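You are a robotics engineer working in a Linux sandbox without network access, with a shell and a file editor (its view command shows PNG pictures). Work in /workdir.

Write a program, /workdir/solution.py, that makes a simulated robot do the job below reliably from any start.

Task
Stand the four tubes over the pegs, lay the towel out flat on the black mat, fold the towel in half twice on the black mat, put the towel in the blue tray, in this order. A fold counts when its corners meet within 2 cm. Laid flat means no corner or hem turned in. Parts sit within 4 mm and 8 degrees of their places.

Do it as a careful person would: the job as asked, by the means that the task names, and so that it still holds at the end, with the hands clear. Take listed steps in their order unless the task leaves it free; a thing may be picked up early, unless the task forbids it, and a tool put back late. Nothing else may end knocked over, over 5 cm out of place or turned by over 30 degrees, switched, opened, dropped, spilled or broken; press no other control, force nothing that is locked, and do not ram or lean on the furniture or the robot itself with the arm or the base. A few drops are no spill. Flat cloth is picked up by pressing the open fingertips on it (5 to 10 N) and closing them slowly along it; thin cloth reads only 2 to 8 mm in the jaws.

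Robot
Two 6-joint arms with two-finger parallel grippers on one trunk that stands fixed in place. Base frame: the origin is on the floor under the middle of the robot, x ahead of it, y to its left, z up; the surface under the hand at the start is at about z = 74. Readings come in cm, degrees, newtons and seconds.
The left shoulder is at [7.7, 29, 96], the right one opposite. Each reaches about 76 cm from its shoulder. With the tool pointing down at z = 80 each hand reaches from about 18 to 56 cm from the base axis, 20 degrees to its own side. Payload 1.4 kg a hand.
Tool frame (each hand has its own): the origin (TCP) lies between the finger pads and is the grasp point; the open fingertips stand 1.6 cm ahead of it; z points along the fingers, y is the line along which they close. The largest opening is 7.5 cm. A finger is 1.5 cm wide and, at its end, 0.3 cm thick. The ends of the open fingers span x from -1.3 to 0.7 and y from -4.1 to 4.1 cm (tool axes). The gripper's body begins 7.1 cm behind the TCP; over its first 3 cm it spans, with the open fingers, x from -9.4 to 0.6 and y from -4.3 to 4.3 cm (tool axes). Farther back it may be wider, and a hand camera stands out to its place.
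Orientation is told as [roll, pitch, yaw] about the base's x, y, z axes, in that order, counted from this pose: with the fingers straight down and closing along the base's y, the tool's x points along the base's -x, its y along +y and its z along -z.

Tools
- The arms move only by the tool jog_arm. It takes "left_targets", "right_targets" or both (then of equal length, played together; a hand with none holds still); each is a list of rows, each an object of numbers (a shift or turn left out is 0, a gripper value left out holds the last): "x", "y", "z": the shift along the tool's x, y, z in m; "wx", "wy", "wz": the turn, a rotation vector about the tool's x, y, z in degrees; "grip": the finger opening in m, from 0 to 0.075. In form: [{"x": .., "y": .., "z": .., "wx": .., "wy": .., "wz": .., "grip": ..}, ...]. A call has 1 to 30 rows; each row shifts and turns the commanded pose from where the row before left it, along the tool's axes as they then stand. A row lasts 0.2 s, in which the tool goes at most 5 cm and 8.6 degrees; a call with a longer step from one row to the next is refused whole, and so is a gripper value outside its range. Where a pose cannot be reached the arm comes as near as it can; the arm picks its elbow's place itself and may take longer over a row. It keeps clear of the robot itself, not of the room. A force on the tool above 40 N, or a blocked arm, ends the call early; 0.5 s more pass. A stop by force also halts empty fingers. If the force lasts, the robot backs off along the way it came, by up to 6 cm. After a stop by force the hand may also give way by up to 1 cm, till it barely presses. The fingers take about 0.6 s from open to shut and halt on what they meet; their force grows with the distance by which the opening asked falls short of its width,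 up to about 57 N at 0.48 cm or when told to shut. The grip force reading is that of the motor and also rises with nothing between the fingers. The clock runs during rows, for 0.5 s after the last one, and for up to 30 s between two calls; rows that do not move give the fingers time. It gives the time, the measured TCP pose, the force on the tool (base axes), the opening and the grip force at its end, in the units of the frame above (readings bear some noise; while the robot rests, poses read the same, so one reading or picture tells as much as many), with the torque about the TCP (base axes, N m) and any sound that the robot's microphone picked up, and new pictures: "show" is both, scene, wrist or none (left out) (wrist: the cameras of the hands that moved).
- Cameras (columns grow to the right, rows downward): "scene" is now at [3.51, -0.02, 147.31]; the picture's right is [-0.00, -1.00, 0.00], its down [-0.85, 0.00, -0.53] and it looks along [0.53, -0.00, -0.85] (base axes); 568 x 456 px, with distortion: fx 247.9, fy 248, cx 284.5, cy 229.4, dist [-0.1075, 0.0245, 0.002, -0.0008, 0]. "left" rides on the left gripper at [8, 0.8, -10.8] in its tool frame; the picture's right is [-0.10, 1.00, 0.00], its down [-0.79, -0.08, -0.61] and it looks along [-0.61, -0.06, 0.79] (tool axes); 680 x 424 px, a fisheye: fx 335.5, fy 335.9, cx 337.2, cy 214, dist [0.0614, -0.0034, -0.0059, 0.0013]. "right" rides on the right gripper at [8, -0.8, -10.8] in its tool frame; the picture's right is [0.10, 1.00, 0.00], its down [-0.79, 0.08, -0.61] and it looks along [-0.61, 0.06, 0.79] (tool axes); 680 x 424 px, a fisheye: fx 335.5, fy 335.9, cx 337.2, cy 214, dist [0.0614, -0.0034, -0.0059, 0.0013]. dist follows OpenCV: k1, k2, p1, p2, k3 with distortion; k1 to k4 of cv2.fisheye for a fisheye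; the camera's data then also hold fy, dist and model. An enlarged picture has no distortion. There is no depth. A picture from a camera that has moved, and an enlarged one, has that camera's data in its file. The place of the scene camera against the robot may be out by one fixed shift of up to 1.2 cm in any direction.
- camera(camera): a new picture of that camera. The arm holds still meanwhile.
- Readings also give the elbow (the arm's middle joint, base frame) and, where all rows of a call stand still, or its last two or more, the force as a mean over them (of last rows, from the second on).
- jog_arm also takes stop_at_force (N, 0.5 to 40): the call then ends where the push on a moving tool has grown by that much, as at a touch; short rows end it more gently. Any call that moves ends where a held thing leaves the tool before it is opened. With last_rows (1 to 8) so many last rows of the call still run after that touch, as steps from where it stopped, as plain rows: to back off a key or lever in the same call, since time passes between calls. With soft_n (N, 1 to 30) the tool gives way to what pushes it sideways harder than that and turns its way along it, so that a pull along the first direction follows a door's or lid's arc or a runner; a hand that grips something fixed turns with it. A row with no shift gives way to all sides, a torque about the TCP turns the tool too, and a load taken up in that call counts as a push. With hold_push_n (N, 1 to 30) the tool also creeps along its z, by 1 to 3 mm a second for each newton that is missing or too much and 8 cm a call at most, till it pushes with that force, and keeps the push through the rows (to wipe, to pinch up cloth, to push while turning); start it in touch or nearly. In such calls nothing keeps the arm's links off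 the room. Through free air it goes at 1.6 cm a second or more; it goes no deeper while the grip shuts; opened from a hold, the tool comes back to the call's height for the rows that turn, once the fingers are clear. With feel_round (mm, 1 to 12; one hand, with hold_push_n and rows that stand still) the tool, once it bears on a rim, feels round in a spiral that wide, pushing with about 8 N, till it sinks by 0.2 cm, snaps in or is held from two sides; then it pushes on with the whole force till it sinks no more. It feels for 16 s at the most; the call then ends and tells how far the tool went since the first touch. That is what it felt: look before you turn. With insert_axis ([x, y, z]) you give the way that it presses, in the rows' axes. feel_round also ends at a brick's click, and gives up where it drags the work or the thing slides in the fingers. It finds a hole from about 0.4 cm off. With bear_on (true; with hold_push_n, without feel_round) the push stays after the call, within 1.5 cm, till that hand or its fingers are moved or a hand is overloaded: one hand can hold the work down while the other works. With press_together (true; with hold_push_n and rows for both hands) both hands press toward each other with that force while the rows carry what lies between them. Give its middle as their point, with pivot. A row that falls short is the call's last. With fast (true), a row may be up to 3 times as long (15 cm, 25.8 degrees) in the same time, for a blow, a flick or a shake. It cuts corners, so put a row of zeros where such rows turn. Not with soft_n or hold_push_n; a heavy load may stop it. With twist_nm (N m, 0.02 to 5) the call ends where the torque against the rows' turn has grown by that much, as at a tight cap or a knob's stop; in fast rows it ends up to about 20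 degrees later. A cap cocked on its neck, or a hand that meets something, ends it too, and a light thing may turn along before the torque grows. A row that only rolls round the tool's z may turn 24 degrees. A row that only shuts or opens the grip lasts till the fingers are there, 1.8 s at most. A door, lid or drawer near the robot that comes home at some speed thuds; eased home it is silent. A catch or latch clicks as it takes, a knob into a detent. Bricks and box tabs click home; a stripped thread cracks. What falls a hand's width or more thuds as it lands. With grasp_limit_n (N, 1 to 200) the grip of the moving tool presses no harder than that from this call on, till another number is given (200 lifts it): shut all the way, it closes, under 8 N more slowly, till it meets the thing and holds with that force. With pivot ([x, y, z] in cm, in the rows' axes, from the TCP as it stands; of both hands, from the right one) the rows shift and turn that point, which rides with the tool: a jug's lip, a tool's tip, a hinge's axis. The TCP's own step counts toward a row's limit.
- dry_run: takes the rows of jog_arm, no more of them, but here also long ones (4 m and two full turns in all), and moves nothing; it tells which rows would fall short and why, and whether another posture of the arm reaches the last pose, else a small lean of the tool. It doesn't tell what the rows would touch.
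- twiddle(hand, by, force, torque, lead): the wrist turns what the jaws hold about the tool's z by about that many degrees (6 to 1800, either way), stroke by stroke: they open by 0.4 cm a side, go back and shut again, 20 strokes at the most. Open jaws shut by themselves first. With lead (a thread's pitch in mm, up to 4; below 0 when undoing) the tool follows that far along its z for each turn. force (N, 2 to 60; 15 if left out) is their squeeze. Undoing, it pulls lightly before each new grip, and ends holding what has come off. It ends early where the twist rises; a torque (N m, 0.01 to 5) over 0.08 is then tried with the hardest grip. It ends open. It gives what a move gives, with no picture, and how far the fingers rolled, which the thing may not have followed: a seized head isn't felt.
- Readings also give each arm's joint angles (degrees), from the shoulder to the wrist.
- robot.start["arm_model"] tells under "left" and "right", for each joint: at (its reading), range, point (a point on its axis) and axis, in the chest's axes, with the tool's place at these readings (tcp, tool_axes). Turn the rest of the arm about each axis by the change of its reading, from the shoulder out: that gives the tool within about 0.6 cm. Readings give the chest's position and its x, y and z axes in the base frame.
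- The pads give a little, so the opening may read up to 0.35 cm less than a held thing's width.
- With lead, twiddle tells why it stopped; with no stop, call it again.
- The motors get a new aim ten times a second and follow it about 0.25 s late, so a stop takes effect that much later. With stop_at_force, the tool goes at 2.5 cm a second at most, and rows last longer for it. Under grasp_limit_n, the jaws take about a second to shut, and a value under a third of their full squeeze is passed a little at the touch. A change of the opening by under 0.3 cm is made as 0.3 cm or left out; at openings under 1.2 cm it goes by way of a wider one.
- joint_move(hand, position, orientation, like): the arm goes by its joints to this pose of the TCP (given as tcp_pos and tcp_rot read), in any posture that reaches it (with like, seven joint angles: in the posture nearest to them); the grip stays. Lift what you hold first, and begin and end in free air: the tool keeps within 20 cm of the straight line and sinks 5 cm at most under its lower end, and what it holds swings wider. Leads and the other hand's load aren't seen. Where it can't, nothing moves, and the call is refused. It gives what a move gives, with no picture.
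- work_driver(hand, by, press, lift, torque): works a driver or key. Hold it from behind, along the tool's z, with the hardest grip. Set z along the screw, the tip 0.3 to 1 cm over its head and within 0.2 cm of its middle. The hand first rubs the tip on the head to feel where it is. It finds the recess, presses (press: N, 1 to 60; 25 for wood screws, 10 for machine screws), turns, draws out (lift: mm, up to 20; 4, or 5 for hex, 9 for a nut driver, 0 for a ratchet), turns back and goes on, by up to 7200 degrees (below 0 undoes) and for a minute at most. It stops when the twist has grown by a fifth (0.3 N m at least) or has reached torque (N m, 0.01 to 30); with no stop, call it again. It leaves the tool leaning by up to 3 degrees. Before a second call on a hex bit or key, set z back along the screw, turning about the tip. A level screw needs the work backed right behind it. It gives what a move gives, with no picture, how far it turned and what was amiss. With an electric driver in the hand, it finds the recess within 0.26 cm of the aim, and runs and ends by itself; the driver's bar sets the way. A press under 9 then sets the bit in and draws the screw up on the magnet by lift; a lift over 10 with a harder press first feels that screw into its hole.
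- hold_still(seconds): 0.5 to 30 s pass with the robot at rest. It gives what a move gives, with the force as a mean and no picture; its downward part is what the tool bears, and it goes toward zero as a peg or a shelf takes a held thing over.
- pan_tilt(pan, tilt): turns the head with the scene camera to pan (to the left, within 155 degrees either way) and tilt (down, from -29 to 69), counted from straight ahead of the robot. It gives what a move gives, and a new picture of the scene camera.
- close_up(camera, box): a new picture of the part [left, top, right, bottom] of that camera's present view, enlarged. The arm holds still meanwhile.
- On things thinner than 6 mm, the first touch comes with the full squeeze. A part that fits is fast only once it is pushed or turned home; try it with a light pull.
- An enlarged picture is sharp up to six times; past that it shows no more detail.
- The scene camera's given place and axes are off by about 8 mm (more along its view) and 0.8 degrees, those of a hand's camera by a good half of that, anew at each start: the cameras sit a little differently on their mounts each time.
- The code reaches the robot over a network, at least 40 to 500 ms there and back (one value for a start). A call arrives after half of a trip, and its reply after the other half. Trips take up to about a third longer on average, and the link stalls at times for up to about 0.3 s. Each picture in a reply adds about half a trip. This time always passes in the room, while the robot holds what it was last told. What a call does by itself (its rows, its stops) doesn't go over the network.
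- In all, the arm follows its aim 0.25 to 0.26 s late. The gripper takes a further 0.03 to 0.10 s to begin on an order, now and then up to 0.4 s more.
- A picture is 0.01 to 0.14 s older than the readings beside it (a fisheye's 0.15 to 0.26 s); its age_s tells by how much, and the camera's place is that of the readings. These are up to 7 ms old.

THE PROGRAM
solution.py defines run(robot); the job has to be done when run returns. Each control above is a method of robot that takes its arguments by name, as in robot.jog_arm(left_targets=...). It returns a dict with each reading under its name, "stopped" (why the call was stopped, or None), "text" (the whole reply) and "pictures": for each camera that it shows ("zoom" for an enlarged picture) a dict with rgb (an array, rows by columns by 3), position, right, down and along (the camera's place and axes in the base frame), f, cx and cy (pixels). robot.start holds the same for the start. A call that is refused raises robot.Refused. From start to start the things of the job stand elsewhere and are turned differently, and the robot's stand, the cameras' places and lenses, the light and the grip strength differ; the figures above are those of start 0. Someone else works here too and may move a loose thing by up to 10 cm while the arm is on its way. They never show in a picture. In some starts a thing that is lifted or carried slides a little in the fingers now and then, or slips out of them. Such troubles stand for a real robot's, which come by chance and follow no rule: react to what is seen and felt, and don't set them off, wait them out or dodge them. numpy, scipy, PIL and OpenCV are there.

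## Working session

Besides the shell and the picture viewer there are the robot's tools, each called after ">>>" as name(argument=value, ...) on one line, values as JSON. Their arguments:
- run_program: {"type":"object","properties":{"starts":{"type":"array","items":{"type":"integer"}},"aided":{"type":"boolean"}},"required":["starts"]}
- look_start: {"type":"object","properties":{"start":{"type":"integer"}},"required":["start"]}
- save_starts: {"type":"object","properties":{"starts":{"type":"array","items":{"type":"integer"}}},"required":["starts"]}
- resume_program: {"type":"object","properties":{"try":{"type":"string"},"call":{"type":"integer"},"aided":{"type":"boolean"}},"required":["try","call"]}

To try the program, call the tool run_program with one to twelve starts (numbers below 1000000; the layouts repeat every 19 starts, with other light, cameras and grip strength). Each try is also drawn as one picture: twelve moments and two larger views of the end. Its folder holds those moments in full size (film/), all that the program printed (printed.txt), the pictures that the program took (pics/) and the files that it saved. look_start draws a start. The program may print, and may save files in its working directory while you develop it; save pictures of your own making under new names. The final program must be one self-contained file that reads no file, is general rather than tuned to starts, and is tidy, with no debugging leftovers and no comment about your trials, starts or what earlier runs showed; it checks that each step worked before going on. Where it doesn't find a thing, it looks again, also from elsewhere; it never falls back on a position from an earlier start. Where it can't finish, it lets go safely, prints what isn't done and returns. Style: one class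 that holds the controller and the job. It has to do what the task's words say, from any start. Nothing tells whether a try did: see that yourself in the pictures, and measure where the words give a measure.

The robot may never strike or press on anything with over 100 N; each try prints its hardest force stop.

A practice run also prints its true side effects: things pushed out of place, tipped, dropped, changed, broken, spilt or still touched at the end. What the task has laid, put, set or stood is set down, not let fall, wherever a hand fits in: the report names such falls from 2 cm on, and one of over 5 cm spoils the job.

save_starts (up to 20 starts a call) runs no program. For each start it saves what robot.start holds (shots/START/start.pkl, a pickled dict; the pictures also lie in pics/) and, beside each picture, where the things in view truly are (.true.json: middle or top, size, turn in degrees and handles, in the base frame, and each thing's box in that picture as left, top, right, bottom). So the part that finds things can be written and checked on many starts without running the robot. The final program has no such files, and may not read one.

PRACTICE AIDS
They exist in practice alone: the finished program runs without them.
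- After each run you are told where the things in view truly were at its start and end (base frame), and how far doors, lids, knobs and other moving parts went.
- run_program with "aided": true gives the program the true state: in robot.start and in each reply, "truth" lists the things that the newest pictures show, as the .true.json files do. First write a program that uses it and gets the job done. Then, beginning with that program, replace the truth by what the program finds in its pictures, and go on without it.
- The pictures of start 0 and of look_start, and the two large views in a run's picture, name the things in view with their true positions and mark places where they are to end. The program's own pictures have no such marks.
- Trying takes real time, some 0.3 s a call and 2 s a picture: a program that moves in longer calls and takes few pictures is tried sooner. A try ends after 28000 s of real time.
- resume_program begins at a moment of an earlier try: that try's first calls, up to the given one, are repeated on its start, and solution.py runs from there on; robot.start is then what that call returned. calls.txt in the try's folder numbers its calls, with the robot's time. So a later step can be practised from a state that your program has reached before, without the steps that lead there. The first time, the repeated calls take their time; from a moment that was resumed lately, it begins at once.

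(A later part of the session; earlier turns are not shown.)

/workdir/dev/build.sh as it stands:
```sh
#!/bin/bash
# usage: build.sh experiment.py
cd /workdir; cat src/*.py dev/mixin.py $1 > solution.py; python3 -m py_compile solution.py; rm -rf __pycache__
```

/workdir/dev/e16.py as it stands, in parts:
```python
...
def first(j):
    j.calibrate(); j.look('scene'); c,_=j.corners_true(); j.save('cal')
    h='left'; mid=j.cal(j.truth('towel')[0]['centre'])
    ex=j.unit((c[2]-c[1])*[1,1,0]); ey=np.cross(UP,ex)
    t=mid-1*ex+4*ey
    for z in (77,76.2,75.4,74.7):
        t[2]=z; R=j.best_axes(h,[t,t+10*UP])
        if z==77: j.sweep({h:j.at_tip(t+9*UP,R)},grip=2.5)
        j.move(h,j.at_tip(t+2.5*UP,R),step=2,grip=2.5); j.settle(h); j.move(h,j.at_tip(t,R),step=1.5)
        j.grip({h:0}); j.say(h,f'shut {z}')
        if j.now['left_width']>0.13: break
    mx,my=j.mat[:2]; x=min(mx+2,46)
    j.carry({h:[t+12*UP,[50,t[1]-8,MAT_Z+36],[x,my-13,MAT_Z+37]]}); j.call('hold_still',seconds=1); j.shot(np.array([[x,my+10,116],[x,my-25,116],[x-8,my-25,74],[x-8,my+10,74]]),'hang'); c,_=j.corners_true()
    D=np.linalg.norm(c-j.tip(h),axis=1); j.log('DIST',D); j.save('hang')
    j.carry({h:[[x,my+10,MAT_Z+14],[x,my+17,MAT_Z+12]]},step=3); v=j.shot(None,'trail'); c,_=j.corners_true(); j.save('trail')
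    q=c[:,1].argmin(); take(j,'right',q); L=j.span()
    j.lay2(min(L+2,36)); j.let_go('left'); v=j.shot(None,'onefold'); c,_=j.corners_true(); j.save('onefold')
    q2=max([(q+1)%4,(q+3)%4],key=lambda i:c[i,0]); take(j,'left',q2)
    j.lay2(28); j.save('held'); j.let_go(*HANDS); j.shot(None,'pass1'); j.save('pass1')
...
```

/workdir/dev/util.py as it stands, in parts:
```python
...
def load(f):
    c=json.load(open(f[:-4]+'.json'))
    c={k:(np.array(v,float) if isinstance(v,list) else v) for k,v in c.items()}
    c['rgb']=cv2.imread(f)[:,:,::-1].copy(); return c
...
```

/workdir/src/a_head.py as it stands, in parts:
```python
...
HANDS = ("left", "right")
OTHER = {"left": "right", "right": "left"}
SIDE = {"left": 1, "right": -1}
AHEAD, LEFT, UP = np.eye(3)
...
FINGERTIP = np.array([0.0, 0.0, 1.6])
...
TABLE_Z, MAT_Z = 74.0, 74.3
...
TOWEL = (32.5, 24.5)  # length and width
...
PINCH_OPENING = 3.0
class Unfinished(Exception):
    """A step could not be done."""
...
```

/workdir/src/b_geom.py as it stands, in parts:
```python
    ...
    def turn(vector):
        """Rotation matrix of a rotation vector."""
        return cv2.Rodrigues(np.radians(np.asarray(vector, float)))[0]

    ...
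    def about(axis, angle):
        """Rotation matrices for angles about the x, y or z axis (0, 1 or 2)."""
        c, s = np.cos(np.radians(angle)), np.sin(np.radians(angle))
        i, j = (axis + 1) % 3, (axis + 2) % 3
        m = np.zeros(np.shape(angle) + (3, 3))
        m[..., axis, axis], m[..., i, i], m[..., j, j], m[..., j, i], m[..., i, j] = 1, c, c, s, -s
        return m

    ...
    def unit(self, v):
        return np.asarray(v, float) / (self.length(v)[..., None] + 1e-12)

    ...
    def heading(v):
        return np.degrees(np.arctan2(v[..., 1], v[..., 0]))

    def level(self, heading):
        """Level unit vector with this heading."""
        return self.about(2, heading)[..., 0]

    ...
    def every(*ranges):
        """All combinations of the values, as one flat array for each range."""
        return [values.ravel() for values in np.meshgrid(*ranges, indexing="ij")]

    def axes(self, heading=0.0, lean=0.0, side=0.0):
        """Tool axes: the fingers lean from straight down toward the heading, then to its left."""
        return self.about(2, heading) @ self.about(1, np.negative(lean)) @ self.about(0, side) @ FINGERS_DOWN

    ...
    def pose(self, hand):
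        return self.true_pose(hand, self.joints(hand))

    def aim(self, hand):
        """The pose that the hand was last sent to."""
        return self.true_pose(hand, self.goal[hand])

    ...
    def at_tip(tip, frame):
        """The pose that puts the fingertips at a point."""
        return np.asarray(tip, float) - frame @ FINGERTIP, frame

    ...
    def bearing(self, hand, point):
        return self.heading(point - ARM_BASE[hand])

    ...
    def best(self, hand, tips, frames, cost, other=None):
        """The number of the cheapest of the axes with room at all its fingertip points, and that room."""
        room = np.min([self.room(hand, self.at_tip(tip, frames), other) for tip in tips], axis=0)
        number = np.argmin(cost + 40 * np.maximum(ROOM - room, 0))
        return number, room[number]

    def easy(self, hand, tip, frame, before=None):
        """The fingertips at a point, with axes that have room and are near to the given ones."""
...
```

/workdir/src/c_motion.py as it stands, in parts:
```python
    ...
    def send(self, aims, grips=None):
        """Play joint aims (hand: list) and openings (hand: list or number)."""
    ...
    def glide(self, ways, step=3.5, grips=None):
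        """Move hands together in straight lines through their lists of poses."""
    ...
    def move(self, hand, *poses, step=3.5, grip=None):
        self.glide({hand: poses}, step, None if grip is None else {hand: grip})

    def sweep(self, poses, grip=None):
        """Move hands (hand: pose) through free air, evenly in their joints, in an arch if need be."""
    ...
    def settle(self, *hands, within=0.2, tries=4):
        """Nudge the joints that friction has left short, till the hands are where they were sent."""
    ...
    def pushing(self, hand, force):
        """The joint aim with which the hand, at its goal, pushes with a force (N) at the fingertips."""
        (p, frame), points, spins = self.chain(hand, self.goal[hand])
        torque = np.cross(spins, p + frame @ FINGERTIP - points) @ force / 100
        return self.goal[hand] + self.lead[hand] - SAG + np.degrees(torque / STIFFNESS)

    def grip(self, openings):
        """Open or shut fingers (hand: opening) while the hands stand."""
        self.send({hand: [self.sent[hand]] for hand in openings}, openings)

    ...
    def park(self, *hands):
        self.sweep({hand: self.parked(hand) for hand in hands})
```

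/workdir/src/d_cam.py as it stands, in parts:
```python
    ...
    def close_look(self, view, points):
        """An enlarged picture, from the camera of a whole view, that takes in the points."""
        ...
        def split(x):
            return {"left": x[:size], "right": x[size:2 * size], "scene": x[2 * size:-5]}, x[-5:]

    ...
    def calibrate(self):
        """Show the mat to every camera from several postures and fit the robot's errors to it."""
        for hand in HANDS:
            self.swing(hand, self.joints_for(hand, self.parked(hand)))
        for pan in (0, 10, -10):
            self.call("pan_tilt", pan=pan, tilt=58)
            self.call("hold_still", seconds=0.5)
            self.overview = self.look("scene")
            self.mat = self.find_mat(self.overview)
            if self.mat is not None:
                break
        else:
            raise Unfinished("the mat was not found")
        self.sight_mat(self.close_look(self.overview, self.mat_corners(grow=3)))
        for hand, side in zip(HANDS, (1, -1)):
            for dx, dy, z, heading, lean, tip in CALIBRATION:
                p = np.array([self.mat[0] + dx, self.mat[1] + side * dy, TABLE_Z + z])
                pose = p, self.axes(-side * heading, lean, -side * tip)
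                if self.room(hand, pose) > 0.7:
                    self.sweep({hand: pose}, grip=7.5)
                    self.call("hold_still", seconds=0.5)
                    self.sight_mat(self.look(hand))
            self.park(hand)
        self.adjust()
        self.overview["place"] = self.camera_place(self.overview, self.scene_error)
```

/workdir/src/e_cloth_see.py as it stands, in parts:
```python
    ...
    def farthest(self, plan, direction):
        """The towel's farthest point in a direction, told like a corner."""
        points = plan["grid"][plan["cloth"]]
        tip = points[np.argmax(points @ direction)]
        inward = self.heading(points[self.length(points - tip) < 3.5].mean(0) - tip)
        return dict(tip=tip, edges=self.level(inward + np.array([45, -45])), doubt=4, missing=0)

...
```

View /workdir/pics/m.png

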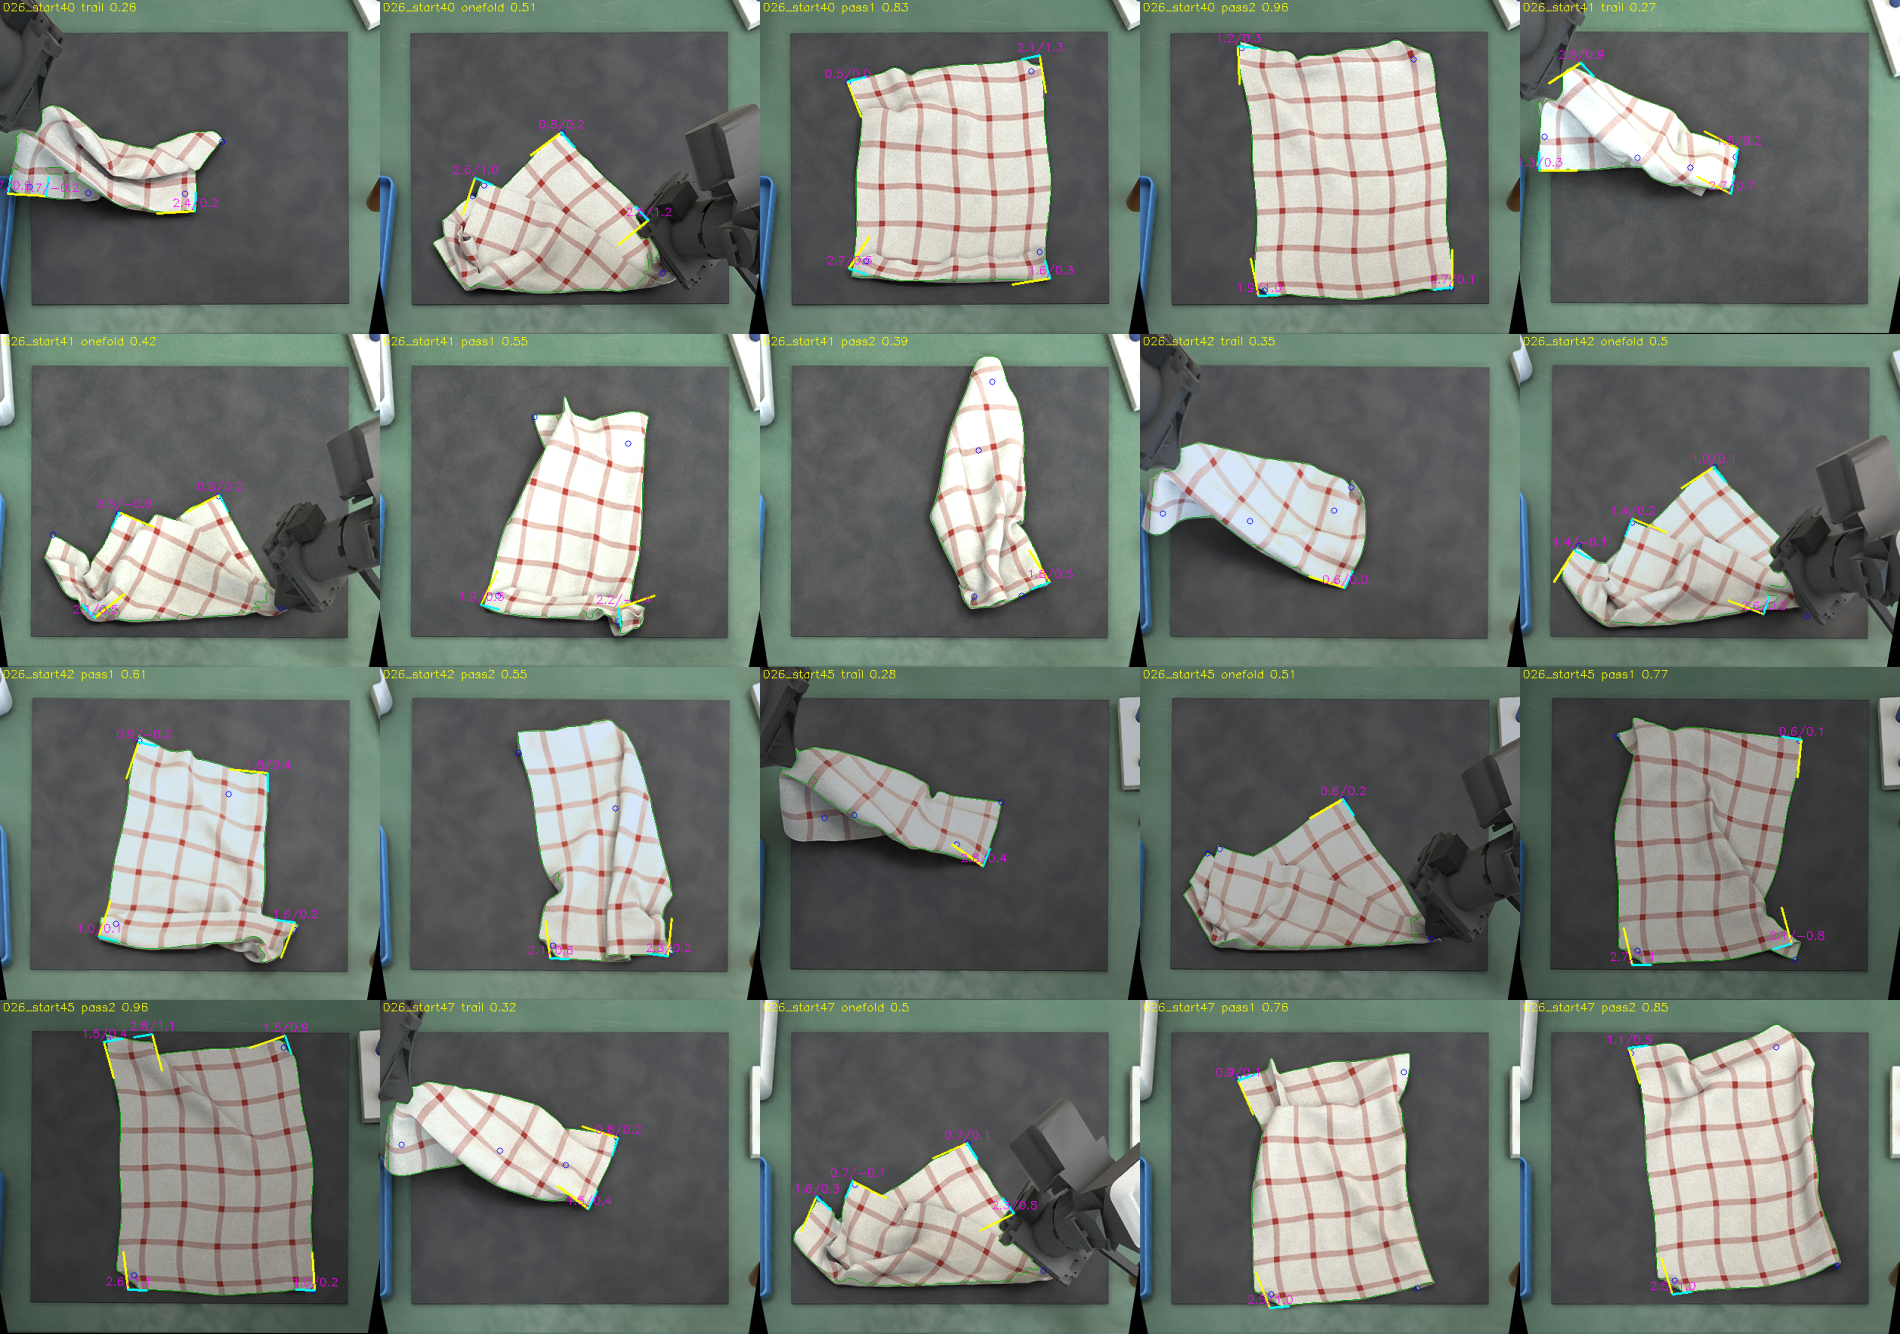

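```bash
cd /workdir; cat > src/f_cloth.py <<'EOF'
    # ---------------------------------------------------------- handling the towel

    def corner_hold(self, hand, corner, toward=None, other=None):
        """How to pinch a corner, with one fingertip on the cloth and one just beside it.

        toward is the direction of the edge that is to be stretched between the hands, if that is known.
        """
        edges = corner["edges"] if toward is None else corner["edges"][np.argsort(-corner["edges"] @ toward)]
        middle = self.heading(edges.sum(0))
        off, flip, lean = self.every(range(-45, 46, 15), (90, -90), range(-30, 61, 10))
        inward, frames = self.level(middle + off), self.axes(middle + off + flip, lean)
        tips = np.r_[corner["tip"][:2], MAT_Z] + edges.sum(0) + (0.8 - PINCH_OPENING / 2) * inward
        cost = 0.3 * np.abs(lean - 10) - 5 * self.level(middle + off + flip) @ self.level(self.bearing(hand, tips[0]))
        if toward is None:
            cost += 0.3 * np.abs(off)
        else:
            cost += 10 * inward @ edges[0] + 30 * (frames[..., 0] @ (edges[0] - edges[1]) > 0)
        i, room = self.best(hand, [tips, tips + 7 * UP], frames, cost, other)
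        lifted = self.turn(90 * np.cross(UP, inward[i]))
        tab = None if toward is None else edges @ lifted.T @ frames[i]
        return dict(tip=tips[i], frame=frames[i], room=room, tab=tab)

    def pinch(self, holds):
        """Press the open fingertips on the cloth, close them and lift a little; True if all hands hold it."""
        def above(height):
            return {hand: self.at_tip(hold["tip"] + height * UP, hold["frame"]) for hand, hold in holds.items()}

        self.sweep(above(7), grip=PINCH_OPENING)
        self.glide({hand: [pose] for hand, pose in above(1.2).items()}, step=2.5)
        self.settle(*holds, within=0.25, tries=3)
        self.glide({hand: [pose] for hand, pose in above(0).items()}, step=0.7)
        self.send({hand: [self.pushing(hand, -6 * UP)] * 2 for hand in holds})
        self.grip(dict.fromkeys(holds, 0))
        self.glide({hand: [self.at_tip(self.tip(hand) + 2 * UP, hold["frame"])] for hand, hold in holds.items()}, step=1.5)
        self.tabs.update({hand: hold["tab"] for hand, hold in holds.items()})
        return all(self.holding(hand) for hand in holds)

    def holding(self, hand):
        return self.now[hand + "_width"] > 0.05

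    def sheet_axes(self, hand, along, away):
        """Tool axes with which the held edge leaves the jaws in one direction and the cloth in the other."""
        tab = self.tabs.get(hand)
        if tab is None:
            tab = np.array([[0, -SIDE[hand] * 0.87, 0.5], [0, SIDE[hand] * 0.5, 0.87]])
        return Rotation.align_vectors([along, away], tab)[0].as_matrix()

    def carry(self, ways, tilts, step=3.5):
        """Lead the fingertips through points (hand: list), the cloth leaving the jaws tilted that far ahead."""
        poses = {}
        for hand, tips in ways.items():
            poses[hand], frame = [], self.aim(hand)[1]
            for tip, tilt in zip(tips, np.broadcast_to(tilts, len(tips))):
                wanted = self.sheet_axes(hand, -SIDE[hand] * LEFT, self.about(1, -tilt) @ -UP)
                poses[hand].append(self.easy(hand, tip, wanted, frame))
                frame = poses[hand][-1][1]
        self.glide(poses, step)

    def span(self):
        return self.length(self.tip("left") - self.tip("right"))

    def abreast(self, middles, width):
        """Ways for both hands, that far apart, about a way of the middle between them."""
        return {hand: np.array(middles) + SIDE[hand] * width / 2 * LEFT for hand in HANDS}

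    def stretch(self, middle, width):
        """Draw the hands apart from a width till the cloth between them is taut, and give its length."""
        while width - self.span() < 2 and width < 44:
            width += 2
            self.carry(self.abreast([middle], width), 20, step=1)
        return self.span()

    def lay(self, near, depth=TOWEL[1], least=20):
        """Stretch the cloth in the air and lay it toward the robot till the held edge is at a point; give its length."""
        top = near + [depth + 3, 0, depth + 3]
        now = (self.tip("left") + self.tip("right")) / 2
        first = self.abreast([(now + top) / 2 + 6 * UP, top], min(self.span(), least))
        self.carry({hand: [self.tip(hand) + 8 * UP, *first[hand]] for hand in HANDS}, (0, 10, 20))
        length = self.stretch(top, least)
        self.mark("hung", top, length)
        way = near + np.array([[depth, 0, depth - 1.5], [depth / 2 + 1, 0, depth / 2 - 1], [4, 0, 3.5], [0, 0, 2]])
        self.carry(self.abreast(way, length - 0.3), (20, 30, 45, 45), step=2.5)
        return length

    def let_go(self, *hands, away=-AHEAD):
        """Open the fingers, slip them off the cloth's edge and park."""
        self.grip(dict.fromkeys(hands, PINCH_OPENING))
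        ways = {}
        for hand in hands:
            p, frame = self.aim(hand)
            tip = p + frame @ FINGERTIP
            ways[hand] = [self.at_tip(tip + away + 2.5 * UP, frame), self.easy(hand, tip + 12 * UP, frame)]
            self.tabs.pop(hand, None)
        self.glide(ways, step=2.5)
        self.park(*hands)

    def mark(self, *a):
        pass

EOF
cat > dev/mixin.py <<'EOF'

import pickle, time, sys, os
np.set_printoptions(precision=2, suppress=True, linewidth=200)
class Dev(Job):
    def __init__(self, robot):
        super().__init__(robot); self.calls = 0; self.t0 = time.time(); self.logf = open('log.txt', 'w'); self.tag = ''
        os.makedirs('v', exist_ok=True)
    def log(self, *a):
        print(f"[{self.calls} t={self.now.get('t')} rt={time.time()-self.t0:.0f}]", *a, file=self.logf, flush=True)
    def call(self, tool, **kw):
        r = super().call(tool, **kw); self.calls += 1
        known = ('left_', 'right_', 'chest', 'head pan', 'left joints', 'right joints')
        odd = {k: v for k, v in r.items() if not k.startswith(known) and k not in ('t', 'text', 'pictures', 'truth', 'taken', 'stops so far') and v}
        if odd: self.log('ODD', tool, odd)
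        return r
    def look(self, camera, box=None):
        v = super().look(camera, box)
        d = {k: x for k, x in v.items() if k != 'rgb'}; d['truth'] = self.now.get('truth'); d['mat'] = self.mat; d['gain'] = self.gains[camera]
        d['hands'] = {h: self.pose(h) for h in HANDS}; d['widths'] = {h: self.now.get(h + '_width') for h in HANDS}
        name = f'v/{self.calls:04d}_{camera}' + ('' if box is None else '_z')
        pickle.dump(d, open(name + '.pkl', 'wb')); cv2.imwrite(name + '.png', np.round(v['rgb'] / d['gain'])[:, :, ::-1].astype(np.uint8)); self.last = v['name'] = name
        return v
    def say(self, h, tag=''):
        p, R = self.pose(h); g, G = self.aim(h)
        self.log(tag, h, 'tip', self.tip(h), 'err', p - g, 'z', R[:, 2], 'x', R[:, 0], 'F', np.array(self.now[h + '_contact_force']), 'w', self.now[h + '_width'], 'g', self.now[h + '_gripper_force'])
    def save(self, name):
        d = {k: v for k, v in self.__dict__.items() if k not in ('robot', 'logf', 't0', 'nudges')}
        pickle.dump(d, open(f'state_{name}.pkl', 'wb')); self.log('SAVED', name)
    def restore(self, run, name):
        self.__dict__.update(pickle.load(open(f'/workdir/runs/{run}/state_{name}.pkl', 'rb')))
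        self.now.update(self.robot.start)
    def truth(self, name):
        return [t for t in (self.now.get('truth') or []) if t['name'] == name]
    def cal(self, p):
        T = np.array(self.mat_true)
        return (np.asarray(p, float) - T) @ self.turn([0, 0, self.mat[2]]).T + [self.mat[0], self.mat[1], MAT_Z]
    def corners_true(self):
        t = self.truth('towel')
        if self.truth('black mat'): self.mat_true = self.truth('black mat')[0]['top']
        return (self.cal(t[0]['own_corners']), t[0]['lies_open']) if t else (None, None)
    def note(self, tag):
        c, o = self.corners_true()
        self.log('shot', self.last, tag, '[[]]' if c is None else c.round(1).tolist(), o or 0, None if c is None else np.linalg.norm(c - np.roll(c, -1, 0), axis=1))
    def shot(self, pts, tag):
        v = self.close_look(self.overview, pts); self.note(tag); return v
    def see_towel(self, tag=None):
        plan = super().see_towel(); self.note(tag or self.tag or 'see')
        self.log('corners', [(c['tip'][:2].round(1).tolist(), round(c['doubt'], 1), round(c['missing'], 1)) for c in plan['corners']])
        return plan
    def pinch(self, holds):
        ok = super().pinch(holds)
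        for h in holds: self.say(h, f'PINCH {ok} room {holds[h]["room"]:.1f} at {holds[h]["tip"]}')
        return ok
    def mark(self, tag, top=None, *a):
        self.log('MARK', tag, *a)
        if tag == 'hung': self.shot(top + np.array([[0, 22, 6], [0, -22, 6], [-4, -22, -29], [-4, 22, -29]]), 'hung')
    @property
    def no(self): return int(os.getcwd().split('start')[-1])
    @property
    def run_no(self): return int(os.getcwd().split('/')[-1][:3])
    def true_scene(self):
        self.look('scene'); self.corners_true(); self.wall = self.mat[1] + 50
        for i, t in enumerate(self.now['truth']):
            p = t.get('centre') or t.get('top')
            if 'tube' in t['name']: self.obstacles[i] = (*self.cal(p)[:2], 2, 81)
            if 'drainer' in t['name']: self.obstacles[i] = (*self.cal(p)[:2], 6.5, 82)
EOF
cat > dev/e19.py <<'EOF'
def heap(j):
    h='left'; c,_=j.corners_true(); mid=j.cal(j.truth('towel')[0]['centre'])
    ex=j.unit((c[2]-c[1])*[1,1,0]); ey=np.cross(UP,ex); t=mid-4*ex-2*ey
    hd,ln=j.every(j.bearing(h,t)+np.array([0,-20,20]),range(0,61,10)); F=j.axes(hd,ln); t[2]=75
    R=F[j.best(h,[t,t+10*UP],F,0.3*ln+0.1*abs(hd-hd[0]))[0]]
    for z in (76.4,75.6,74.8):
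        t[2]=z
        if z>76: j.sweep({h:j.at_tip(t+9*UP,R)},grip=2.5)
        j.move(h,j.at_tip(t+2.5*UP,R),step=2,grip=2.5); j.settle(h); j.move(h,j.at_tip(t,R),step=1.5)
        j.grip({h:0}); j.say(h,f'shut {z}')
        if j.now['left_width']>0.13: break
    mx,my=j.mat[:2]; x=min(mx+2,46)
    j.carry({h:np.array([t+12*UP,[50,t[1]-8,MAT_Z+36],[x,my-13,MAT_Z+37]])},30); j.call('hold_still',seconds=1)
    j.shot(np.array([[x,my+10,116],[x,my-25,116],[x-8,my-25,74],[x-8,my+10,74]]),'hang'); c,_=j.corners_true()
    j.log('DIST',np.linalg.norm(c-j.tip(h),axis=1)); j.save('hang')
    j.carry({h:np.array([[x,my+10,MAT_Z+14],[x,my+17,MAT_Z+12]])},20,step=3)
def near_point(j): return np.array([np.clip(41,j.mat[0]-4,j.mat[0]+4)-12,j.mat[1]+1.5,MAT_Z])
def take(j,h,choose,tag):
    for i in range(3):
        plan=j.see_towel(tag); j.save(tag); corner,toward=choose(plan)
        if j.pinch({h:j.corner_hold(h,corner,toward,j.aim(OTHER[h]))}): return
        j.let_go(h,away=0*UP)
    raise Unfinished('pinch')
def run(robot):
    j=Dev(robot); j.calibrate(); j.true_scene(); j.save('cal'); heap(j)
    def q(plan):
        far=j.farthest(plan,-LEFT); C=[c for c in plan['corners'] if c['tip'][1]<far['tip'][1]+5]
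        return (C+[far])[0],None
    take(j,'right',q,'trail')
    j.lay(near_point(j),least=min(j.span(),24)); j.let_go('left')
    def c2(plan):
        Q=j.tip('right'); C=[c for c in plan['corners'] if j.length(c['tip']-Q)>15] or [j.farthest(plan,AHEAD)]
        c=min(C,key=lambda c:c['doubt']+abs(j.length(c['tip']-Q)-31)/3); return c,j.unit(Q-c['tip'])
    take(j,'left',c2,'onefold')
    j.lay(near_point(j)); j.save('laid1'); j.let_go(*HANDS)
    plan=j.see_towel('pass1'); j.save('pass1')
    pair={}
    for h in HANDS:
        d=j.unit(AHEAD+SIDE[h]*LEFT); far=j.farthest(plan,d)
        pair[h]=([c for c in plan['corners'] if j.length(c['tip']-far['tip'])<4]+[far])[0]
    if j.pinch({h:j.corner_hold(h,pair[h],j.unit(pair[OTHER[h]]['tip']-pair[h]['tip'])) for h in HANDS}):
        j.lay(near_point(j),least=j.span()-2); j.save('laid2')
    j.let_go(*HANDS); j.see_towel('pass2'); j.save('pass2')
EOF
python3 -c "
import json
print({o['name'] for o in json.load(open('/workdir/shots/0/pics/000_scene.true.json'))['things']})
for o in json.load(open('/workdir/shots/0/pics/000_scene.true.json'))['things']: print(o) if o['name']!='towel' else 0" | cut -c1-330; bash dev/build.sh dev/e19.py
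```

```text
{'black mat', 'towel', 'blue tray', 'rinsed tube', 'tray', 'low tub', 'peg drainer'}
{'name': 'peg drainer', 'centre': [66.3, -32.8, 76.5], 'size': [11.5, 11.5, 5.0], 'yaw': 90.0, 'tilt': 0, 'foot_top_z': [74.0, 79.0], 'box': [374, 197, 386, 207]}
{'name': 'rinsed tube', 'centre': [45.4, -31.3, 77.3], 'size': [2.7, 2.7, 6.5], 'yaw': -108.0, 'tilt': 0, 'foot_top_z': [74.0, 80.5], 'box': [379, 229, 385, 240]}
{'name': 'rinsed tube', 'centre': [31.6, -30.6, 77.3], 'size': [2.7, 2.7, 6.5], 'yaw': 51.0, 'tilt': 0, 'foot_top_z': [74.0, 80.5], 'box': [376, 269, 392, 285]}
{'name': 'rinsed tube', 'centre': [37.0, -29.9, 77.3], 'size': [2.7, 2.7, 6.5], 'yaw': -127.0, 'tilt': 0, 'foot_top_z': [74.0, 80.5], 'box': [373, 252, 386, 269]}
{'name': 'rinsed tube', 'centre': [47.9, -38.4, 77.3], 'size': [2.7, 2.7, 6.5], 'yaw': 74.0, 'tilt': 0, 'foot_top_z': [74.0, 80.5], 'box': [389, 223, 404, 239]}
{'name': 'black mat', 'top': [48.0, -1.5, 74.3], 'size': [41.6, 35.6], 'yaw': -90.0}
{'name': 'tray', 'top': [38.8, 33.5, 74.4], 'size': [21.4, 17.4], 'yaw': -94.0}
{'name': 'blue tray', 'centre': [38.8, 33.5, 75.1], 'size': [22.0, 18.0, 2.2], 'yaw': -94.0, 'tilt': 0, 'foot_top_z': [74.0, 76.2], 'box': [139, 232, 219, 289]}
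{'name': 'low tub', 'centre': [63.0, 33.6, 76.0], 'size': [19.0, 16.0, 4.0], 'yaw': -82.0, 'tilt': 0, 'foot_top_z': [74.0, 78.0], 'box': [165, 200, 199, 222]}
```

>>> run_program(starts=[52,53,54,55,56,57,58,59,60,61], aided=true)

```text
start 52: the program ran to its end; ended at 241 s after 137 calls; force stops 0; side effects: none; picture: runs/034_start52/film.png
truly, at the start (base frame, cm): peg drainer middle [57.1, -28.5, 76.5], turned 89.0 degrees; rinsed tube middle [28.0, -25.4, 77.3], turned 93.0 degrees; rinsed tube middle [39.2, -25.8, 77.3], turned 179.0 degrees; rinsed tube middle [38.0, -20.1, 77.3], turned -1.0 degrees; rinsed tube middle [33.7, -26.2, 77.3], turned 157.0 degrees; towel middle [58.9, 40.1, 75.9], its own corners [[53.7, 44.8, 77.2], [54.9, 30.6, 74.5], [68.2, 32.6, 74.5], [64.9, 49.4, 74.8]], 31% lying open; black mat top [43.0, 3.5, 74.3], turned -90.0 degrees; tray top [33.8, 39.3, 74.4], turned -96.0 degrees; blue tray middle [33.8, 39.3, 75.1], turned -96.0 degrees
truly, at the end (base frame, cm): peg drainer middle [57.1, -28.5, 76.5], turned 89.0 degrees; rinsed tube middle [28.0, -25.4, 77.3], turned 93.0 degrees; rinsed tube middle [39.2, -25.8, 77.3], turned 179.0 degrees; rinsed tube middle [38.0, -20.1, 77.3], turned -1.0 degrees; rinsed tube middle [33.7, -26.2, 77.3], turned 157.0 degrees; towel middle [33.6, 4.5, 74.6], its own corners [[41.3, -10.6, 74.8], [35.1, 21.9, 74.4], [42.5, 19.8, 74.4], [35.9, -10.4, 74.4]], 55% lying open; black mat top [43.0, 3.5, 74.3], turned -90.0 degrees; tray top [33.8, 39.3, 74.4], turned -96.0 degrees; blue tray middle [33.8, 39.3, 75.1], turned -96.0 degrees

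start 53: the program crashed; ended at 171 s after 111 calls; force stops 0; side effects: gc cloth is still touched; picture: runs/034_start53/film.png
truly, at the start (base frame, cm): peg drainer middle [69.0, -32.3, 76.5], turned -27.0 degrees; rinsed tube middle [40.6, -32.8, 77.3], turned 28.0 degrees; rinsed tube middle [29.9, -23.9, 77.3], turned 165.0 degrees; rinsed tube middle [50.2, -39.1, 77.3], turned -73.0 degrees; rinsed tube middle [53.4, -32.7, 77.3], turned 84.0 degrees; towel middle [56.0, 36.4, 75.9], its own corners [[51.8, 42.0, 77.2], [50.5, 27.8, 74.5], [63.9, 27.4, 74.5], [63.6, 44.5, 74.8]], 30% lying open; black mat top [48.0, -1.5, 74.3], turned -90.0 degrees; tray top [36.6, 32.6, 74.4], turned -90.0 degrees; blue tray middle [36.6, 32.6, 75.1], turned -90.0 degrees; low tub middle [56.4, 36.3, 76.0], turned -90.0 degrees
truly, at the end (base frame, cm): peg drainer middle [69.0, -32.3, 76.5], turned -27.0 degrees; rinsed tube middle [40.6, -32.8, 77.3], turned 28.0 degrees; rinsed tube middle [29.9, -23.9, 77.3], turned 165.0 degrees; rinsed tube middle [50.2, -39.1, 77.3], turned -73.0 degrees; rinsed tube middle [53.4, -32.7, 77.3], turned 84.0 degrees; towel middle [52.4, -11.3, 82.7], its own corners [[64.8, -9.2, 74.4], [46.0, -12.9, 76.3], [60.8, -10.8, 74.7], [57.5, -14.9, 97.5]], 12% lying open; black mat top [48.0, -1.5, 74.3], turned -90.0 degrees; tray top [36.6, 32.6, 74.4], turned -90.0 degrees; low tub middle [56.4, 36.3, 76.0], turned -90.0 degrees; blue tray middle [36.6, 32.6, 75.1], turned -90.0 degrees
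Traceback (most recent call last):
  File "solution.py", line 871, in run
    j.lay(near_point(j)); j.save('laid1'); j.let_go(*HANDS)
    ~~~~~^^^^^^^^^^^^^^^
  File "solution.py", line 749, in lay
    self.carry({hand: [self.tip(hand) + 8 * UP, *first[hand]] for hand in HANDS}, (0, 10, 20))
    ~~~~~~~~~~^^^^^^^^^^^^^^^^^^^^^^^^^^^^^^^^^^^^^^^^^^^^^^^^^^^^^^^^^^^^^^^^^^^^^^^^^^^^^^^^
  File "solution.py", line 728, in carry
    self.glide(poses, step)
    ~~~~~~~~~~^^^^^^^^^^^^^
  File "solution.py", line 332, in glide
    self.follow(paths, grips)
    ~~~~~~~~~~~^^^^^^^^^^^^^^
  File "solution.py", line 313, in follow
    self.send(aims, grips)
    ~~~~~~~~~^^^^^^^^^^^^^
  File "solution.py", line 297, in send
    raise Blocked(reply["stopped"] or "a pose was out of reach")
<run_path>.Blocked: stopped in row 18 (left hand): the held thing left the tool; the commanded pose is now the measured one

start 54: the program crashed; ended at 195 s after 113 calls; force stops 0; side effects: gc cloth is still touched; picture: runs/034_start54/film.png
truly, at the start (base frame, cm): peg drainer middle [50.9, -25.7, 76.5], turned 89.0 degrees; rinsed tube middle [31.3, -28.6, 77.3], turned -176.0 degrees; rinsed tube middle [24.1, -24.3, 77.3], turned -8.0 degrees; rinsed tube middle [31.9, -22.6, 77.3], turned 89.0 degrees; rinsed tube middle [40.3, -33.5, 77.3], turned -150.0 degrees; towel middle [51.8, 36.5, 75.9], its own corners [[47.5, 42.1, 77.2], [46.2, 27.9, 74.5], [59.6, 27.6, 74.5], [59.3, 44.6, 74.8]], 30% lying open; black mat top [38.0, 3.5, 74.3], turned -90.0 degrees; tray top [28.0, 38.1, 74.4], turned -83.0 degrees; blue tray middle [28.0, 38.1, 75.1], turned -83.0 degrees; low tub middle [52.2, 36.4, 76.0], turned -90.0 degrees
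truly, at the end (base frame, cm): peg drainer middle [50.9, -25.7, 76.5], turned 89.0 degrees; rinsed tube middle [31.3, -28.6, 77.3], turned -176.0 degrees; rinsed tube middle [24.1, -24.3, 77.3], turned -8.0 degrees; rinsed tube middle [31.9, -22.6, 77.3], turned 89.0 degrees; rinsed tube middle [40.3, -33.5, 77.3], turned -150.0 degrees; towel middle [32.8, 5.1, 75.4], its own corners [[45.9, 4.5, 74.8], [32.4, 8.0, 76.3], [43.6, 2.0, 74.4], [28.4, -7.9, 75.9]], 36% lying open; black mat top [38.0, 3.5, 74.3], turned -90.0 degrees; tray top [28.0, 38.1, 74.4], turned -83.0 degrees; blue tray middle [28.0, 38.1, 75.1], turned -83.0 degrees; low tub middle [52.2, 36.4, 76.0], turned -90.0 degrees
Traceback (most recent call last):
  File "solution.py", line 870, in run
    take(j,'left',c2,'onefold')
    ~~~~^^^^^^^^^^^^^^^^^^^^^^^
  File "solution.py", line 859, in take
    raise Unfinished('pinch')
<run_path>.Unfinished: pinch

start 55: the program crashed; ended at 209 s after 124 calls; force stops 0; side effects: gc cloth is still touched; picture: runs/034_start55/film.png
truly, at the start (base frame, cm): peg drainer middle [56.6, -33.3, 76.5], turned -2.0 degrees; rinsed tube middle [31.7, -38.7, 77.3], turned 162.0 degrees; rinsed tube middle [37.4, -39.0, 77.3], turned -5.0 degrees; rinsed tube middle [36.3, -32.9, 77.3], turned -143.0 degrees; rinsed tube middle [33.6, -27.7, 77.3], turned -156.0 degrees; towel middle [67.8, 32.2, 75.9], its own corners [[65.3, 38.7, 77.2], [60.1, 25.4, 74.5], [72.9, 21.4, 74.5], [77.3, 37.9, 74.8]], 31% lying open; black mat top [48.0, -1.5, 74.3], turned -90.0 degrees; tray top [40.6, 34.6, 74.4], turned -92.0 degrees; blue tray middle [40.6, 34.6, 75.1], turned -92.0 degrees
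truly, at the end (base frame, cm): peg drainer middle [56.6, -33.3, 76.5], turned -2.0 degrees; rinsed tube middle [31.7, -38.7, 77.3], turned 162.0 degrees; rinsed tube middle [33.6, -27.7, 77.3], turned -156.0 degrees; towel middle [36.2, 1.7, 75.4], its own corners [[48.4, -0.9, 74.8], [39.0, 12.2, 74.5], [47.8, 7.5, 74.4], [33.5, -12.9, 75.7]], 40% lying open; black mat top [48.0, -1.5, 74.3], turned -90.0 degrees; tray top [40.6, 34.6, 74.4], turned -92.0 degrees; blue tray middle [40.6, 34.6, 75.1], turned -92.0 degrees
Traceback (most recent call last):
  File "solution.py", line 870, in run
    take(j,'left',c2,'onefold')
    ~~~~^^^^^^^^^^^^^^^^^^^^^^^
  File "solution.py", line 859, in take
    raise Unfinished('pinch')
<run_path>.Unfinished: pinch

start 56: the program crashed; ended at 70 s after 54 calls; force stops 0; side effects: none; picture: runs/034_start56/film.png
truly, at the start (base frame, cm): peg drainer middle [53.9, -27.7, 76.5], turned 34.0 degrees; rinsed tube middle [31.3, -23.7, 77.3], turned -152.0 degrees; rinsed tube middle [32.9, -32.2, 77.3], turned 153.0 degrees; rinsed tube middle [26.1, -24.4, 77.3], turned -16.0 degrees; rinsed tube middle [38.4, -25.4, 77.3], turned -179.0 degrees; towel middle [51.0, 38.1, 75.9], its own corners [[45.5, 42.5, 77.2], [47.6, 28.4, 74.5], [60.7, 31.1, 74.5], [56.4, 47.7, 74.8]], 31% lying open; black mat top [38.0, 3.5, 74.3], turned -90.0 degrees; tray top [29.7, 39.5, 74.4], turned -89.0 degrees; blue tray middle [29.7, 39.5, 75.1], turned -89.0 degrees; low tub middle [51.4, 38.0, 76.0], turned -77.0 degrees
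truly, at the end (base frame, cm): peg drainer middle [53.9, -27.7, 76.5], turned 34.0 degrees; rinsed tube middle [31.3, -23.7, 77.3], turned -152.0 degrees; rinsed tube middle [32.9, -32.2, 77.3], turned 153.0 degrees; rinsed tube middle [26.1, -24.4, 77.3], turned -16.0 degrees; rinsed tube middle [38.4, -25.4, 77.3], turned -179.0 degrees; towel middle [51.0, 38.1, 75.9], its own corners [[45.5, 42.5, 77.2], [47.6, 28.4, 74.5], [60.7, 31.1, 74.5], [56.4, 47.7, 74.8]], 31% lying open; black mat top [38.0, 3.5, 74.3], turned -90.0 degrees; tray top [29.7, 39.5, 74.4], turned -89.0 degrees; blue tray middle [29.7, 39.5, 75.1], turned -89.0 degrees; low tub middle [51.4, 38.0, 76.0], turned -77.0 degrees
Traceback (most recent call last):
  File "solution.py", line 861, in run
    j=Dev(robot); j.calibrate(); j.true_scene(); j.save('cal'); heap(j)
                  ~~~~~~~~~~~^^
  File "solution.py", line 584, in calibrate
    self.sweep({hand: pose}, grip=7.5)
    ~~~~~~~~~~^^^^^^^^^^^^^^^^^^^^^^^^
  File "solution.py", line 348, in sweep
    self.follow(paths, None if grip is None else dict.fromkeys(paths, grip))
    ~~~~~~~~~~~^^^^^^^^^^^^^^^^^^^^^^^^^^^^^^^^^^^^^^^^^^^^^^^^^^^^^^^^^^^^^
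  File "solution.py", line 313, in follow
    self.send(aims, grips)
    ~~~~~~~~~^^^^^^^^^^^^^
  File "solution.py", line 297, in send
    raise Blocked(reply["stopped"] or "a pose was out of reach")
<run_path>.Blocked: a pose was out of reach

start 57: the program ran to its end; ended at 198 s after 120 calls; force stops 0; side effects: none; picture: runs/034_start57/film.png
truly, at the start (base frame, cm): peg drainer middle [66.3, -32.8, 76.5], turned 90.0 degrees; rinsed tube middle [45.4, -31.3, 77.3], turned -108.0 degrees; rinsed tube middle [31.6, -30.6, 77.3], turned 51.0 degrees; rinsed tube middle [37.0, -29.9, 77.3], turned -127.0 degrees; rinsed tube middle [47.9, -38.4, 77.3], turned 74.0 degrees; towel middle [62.6, 33.7, 75.9], its own corners [[57.6, 38.6, 77.2], [58.4, 24.4, 74.5], [71.7, 26.0, 74.5], [68.9, 42.9, 74.8]], 31% lying open; black mat top [48.0, -1.5, 74.3], turned -90.0 degrees; tray top [38.8, 33.5, 74.4], turned -94.0 degrees; blue tray middle [38.8, 33.5, 75.1], turned -94.0 degrees
truly, at the end (base frame, cm): peg drainer middle [66.3, -32.8, 76.5], turned 90.0 degrees; rinsed tube middle [45.4, -31.3, 77.3], turned -108.0 degrees; rinsed tube middle [31.6, -30.6, 77.3], turned 51.0 degrees; rinsed tube middle [37.0, -29.9, 77.3], turned -127.0 degrees; rinsed tube middle [47.9, -38.4, 77.3], turned 74.0 degrees; towel middle [40.0, -1.3, 74.7], its own corners [[53.5, -16.3, 74.8], [38.4, -11.1, 74.5], [36.3, 12.7, 74.6], [54.6, 8.2, 74.4]], 74% lying open; black mat top [48.0, -1.5, 74.3], turned -90.0 degrees; tray top [38.8, 33.5, 74.4], turned -94.0 degrees; blue tray middle [38.8, 33.5, 75.1], turned -94.0 degrees

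start 58: the program crashed; ended at 207 s after 123 calls; force stops 0; side effects: gc cloth is still touched; picture: runs/034_start58/film.png
truly, at the start (base frame, cm): peg drainer middle [68.2, -32.3, 76.5], turned -11.0 degrees; rinsed tube middle [46.2, -39.5, 77.3], turned 118.0 degrees; rinsed tube middle [52.4, -36.0, 77.3], turned 145.0 degrees; rinsed tube middle [30.0, -38.7, 77.3], turned -11.0 degrees; rinsed tube middle [38.3, -31.7, 77.3], turned 26.0 degrees; towel middle [61.9, 27.5, 75.9], its own corners [[57.2, 32.6, 77.2], [57.3, 18.4, 74.5], [70.6, 19.3, 74.5], [68.7, 36.3, 74.8]], 31% lying open; black mat top [43.0, -6.5, 74.3], turned -90.0 degrees; tray top [34.4, 28.4, 74.4], turned -92.0 degrees; blue tray middle [34.4, 28.4, 75.1], turned -92.0 degrees; low tub middle [62.4, 27.4, 76.0], turned -85.0 degrees
truly, at the end (base frame, cm): peg drainer middle [68.2, -32.3, 76.5], turned -11.0 degrees; rinsed tube middle [46.2, -39.5, 77.3], turned 118.0 degrees; rinsed tube middle [52.4, -36.0, 77.3], turned 145.0 degrees; rinsed tube middle [30.0, -38.7, 77.3], turned -11.0 degrees; rinsed tube middle [38.3, -31.7, 77.3], turned 26.0 degrees; towel middle [54.8, 3.5, 83.0], its own corners [[45.5, 12.6, 74.4], [57.9, 6.2, 101.8], [61.2, 3.1, 79.1], [54.8, -9.9, 74.5]], 23% lying open; black mat top [43.0, -6.5, 74.3], turned -90.0 degrees; tray top [34.4, 28.4, 74.4], turned -92.0 degrees; low tub middle [62.4, 27.4, 76.0], turned -85.0 degrees; blue tray middle [34.4, 28.4, 75.1], turned -92.0 degrees
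Traceback (most recent call last):
  File "solution.py", line 878, in run
    j.lay(near_point(j),least=j.span()-2); j.save('laid2')
    ~~~~~^^^^^^^^^^^^^^^^^^^^^^^^^^^^^^^^
  File "solution.py", line 750, in lay
    length = self.stretch(top, least)
  File "solution.py", line 741, in stretch
    self.carry(self.abreast([middle], width), 20, step=1)
    ~~~~~~~~~~^^^^^^^^^^^^^^^^^^^^^^^^^^^^^^^^^^^^^^^^^^^
  File "solution.py", line 728, in carry
    self.glide(poses, step)
    ~~~~~~~~~~^^^^^^^^^^^^^
  File "solution.py", line 332, in glide
    self.follow(paths, grips)
    ~~~~~~~~~~~^^^^^^^^^^^^^^
  File "solution.py", line 313, in follow
    self.send(aims, grips)
    ~~~~~~~~~^^^^^^^^^^^^^
  File "solution.py", line 297, in send
    raise Blocked(reply["stopped"] or "a pose was out of reach")
<run_path>.Blocked: stopped in row 1 (right hand): the held thing left the tool; the commanded pose is now the measured one

start 59: the program ran to its end; ended at 212 s after 115 calls; force stops 0; side effects: none; picture: runs/034_start59/film.png
truly, at the start (base frame, cm): peg drainer middle [73.7, -27.7, 76.5], turned 117.0 degrees; rinsed tube middle [43.6, -26.2, 77.3], turned -38.0 degrees; rinsed tube middle [42.5, -32.7, 77.3], turned 111.0 degrees; rinsed tube middle [42.1, -38.9, 77.3], turned 159.0 degrees; rinsed tube middle [30.5, -29.0, 77.3], turned 176.0 degrees; towel middle [66.2, 34.8, 75.9], its own corners [[62.0, 40.4, 77.2], [60.7, 26.2, 74.5], [74.0, 25.8, 74.5], [73.8, 42.9, 74.8]], 30% lying open; black mat top [48.0, -1.5, 74.3], turned -90.0 degrees; tray top [38.2, 33.1, 74.4], turned -96.0 degrees; blue tray middle [38.2, 33.1, 75.1], turned -96.0 degrees
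truly, at the end (base frame, cm): peg drainer middle [73.7, -27.7, 76.5], turned 117.0 degrees; rinsed tube middle [43.6, -26.2, 77.3], turned -38.0 degrees; rinsed tube middle [42.5, -32.7, 77.3], turned 111.0 degrees; rinsed tube middle [42.1, -38.9, 77.3], turned 159.0 degrees; rinsed tube middle [30.5, -29.0, 77.3], turned 176.0 degrees; towel middle [41.3, -4.1, 74.8], its own corners [[34.0, 11.2, 75.6], [50.2, 3.4, 75.1], [53.5, -13.8, 74.4], [30.6, -11.3, 77.1]], 70% lying open; black mat top [48.0, -1.5, 74.3], turned -90.0 degrees; tray top [38.2, 33.1, 74.4], turned -96.0 degrees; blue tray middle [38.2, 33.1, 75.1], turned -96.0 degrees

start 60: the program crashed; ended at 225 s after 118 calls; force stops 0; side effects: gc cloth is still touched; picture: runs/034_start60/film.png
truly, at the start (base frame, cm): peg drainer middle [62.3, -29.4, 76.5], turned 109.0 degrees; rinsed tube middle [26.5, -30.2, 77.3], turned -111.0 degrees; rinsed tube middle [50.4, -34.0, 77.3], turned -137.0 degrees; rinsed tube middle [28.7, -37.2, 77.3], turned -163.0 degrees; rinsed tube middle [37.0, -30.3, 77.3], turned -27.0 degrees; towel middle [59.8, 31.7, 75.9], its own corners [[55.1, 36.9, 77.2], [55.0, 22.7, 74.5], [68.4, 23.4, 74.5], [66.7, 40.4, 74.8]], 31% lying open; black mat top [43.0, -1.5, 74.3], turned -90.0 degrees; tray top [35.1, 34.4, 74.4], turned -94.0 degrees; blue tray middle [35.1, 34.4, 75.1], turned -94.0 degrees; low tub middle [60.2, 31.6, 76.0], turned -86.0 degrees
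truly, at the end (base frame, cm): peg drainer middle [62.3, -29.4, 76.5], turned 109.0 degrees; rinsed tube middle [26.5, -30.2, 77.3], turned -111.0 degrees; rinsed tube middle [28.7, -37.2, 77.3], turned -163.0 degrees; rinsed tube middle [37.0, -30.3, 77.3], turned -27.0 degrees; towel middle [35.6, 2.3, 75.2], its own corners [[29.9, -13.0, 75.0], [38.8, 8.6, 76.4], [49.2, 7.6, 74.4], [41.6, -10.8, 74.4]], 49% lying open; black mat top [43.0, -1.5, 74.3], turned -90.0 degrees; tray top [35.1, 34.4, 74.4], turned -94.0 degrees; blue tray middle [35.1, 34.4, 75.1], turned -94.0 degrees
Traceback (most recent call last):
  File "solution.py", line 870, in run
    take(j,'left',c2,'onefold')
    ~~~~^^^^^^^^^^^^^^^^^^^^^^^
  File "solution.py", line 859, in take
    raise Unfinished('pinch')
<run_path>.Unfinished: pinch

start 61: the program crashed; ended at 169 s after 112 calls; force stops 0; side effects: gc cloth is still touched; picture: runs/034_start61/film.png
truly, at the start (base frame, cm): peg drainer middle [63.6, -32.5, 76.5], turned -160.0 degrees; rinsed tube middle [37.7, -28.7, 77.3], turned -114.0 degrees; rinsed tube middle [40.4, -36.9, 77.3], turned -152.0 degrees; rinsed tube middle [31.5, -26.7, 77.3], turned 82.0 degrees; rinsed tube middle [44.2, -30.6, 77.3], turned -131.0 degrees; towel middle [67.6, 33.4, 75.9], its own corners [[61.5, 36.8, 77.2], [66.0, 23.3, 74.5], [78.4, 28.3, 74.5], [71.3, 43.8, 74.8]], 31% lying open; black mat top [48.0, -1.5, 74.3], turned -90.0 degrees; tray top [38.7, 33.2, 74.4], turned -87.0 degrees; blue tray middle [38.7, 33.2, 75.1], turned -87.0 degrees
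truly, at the end (base frame, cm): peg drainer middle [63.6, -32.5, 76.5], turned -160.0 degrees; rinsed tube middle [37.7, -28.7, 77.3], turned -114.0 degrees; rinsed tube middle [31.5, -26.7, 77.3], turned 82.0 degrees; rinsed tube middle [44.2, -30.6, 77.3], turned -131.0 degrees; towel middle [31.8, -1.7, 76.1], its own corners [[44.5, -0.8, 75.2], [27.8, 0.8, 77.6], [34.2, -11.3, 75.5], [29.3, -14.0, 77.5]], 30% lying open; black mat top [48.0, -1.5, 74.3], turned -90.0 degrees; tray top [38.7, 33.2, 74.4], turned -87.0 degrees; blue tray middle [38.7, 33.2, 75.1], turned -87.0 degrees; low tub middle [68.0, 33.4, 76.0], turned -67.0 degrees
Traceback (most recent call last):
  File "solution.py", line 871, in run
    j.lay(near_point(j)); j.save('laid1'); j.let_go(*HANDS)
    ~~~~~^^^^^^^^^^^^^^^
  File "solution.py", line 749, in lay
    self.carry({hand: [self.tip(hand) + 8 * UP, *first[hand]] for hand in HANDS}, (0, 10, 20))
    ~~~~~~~~~~^^^^^^^^^^^^^^^^^^^^^^^^^^^^^^^^^^^^^^^^^^^^^^^^^^^^^^^^^^^^^^^^^^^^^^^^^^^^^^^^
  File "solution.py", line 728, in carry
    self.glide(poses, step)
    ~~~~~~~~~~^^^^^^^^^^^^^
  File "solution.py", line 332, in glide
    self.follow(paths, grips)
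    ~~~~~~~~~~~^^^^^^^^^^^^^^
  File "solution.py", line 313, in follow
    self.send(aims, grips)
    ~~~~~~~~~^^^^^^^^^^^^^
  File "solution.py", line 297, in send
    raise Blocked(reply["stopped"] or "a pose was out of reach")
<run_path>.Blocked: stopped in row 5 (left hand): the held thing left the tool; the commanded pose is now the measured one
```

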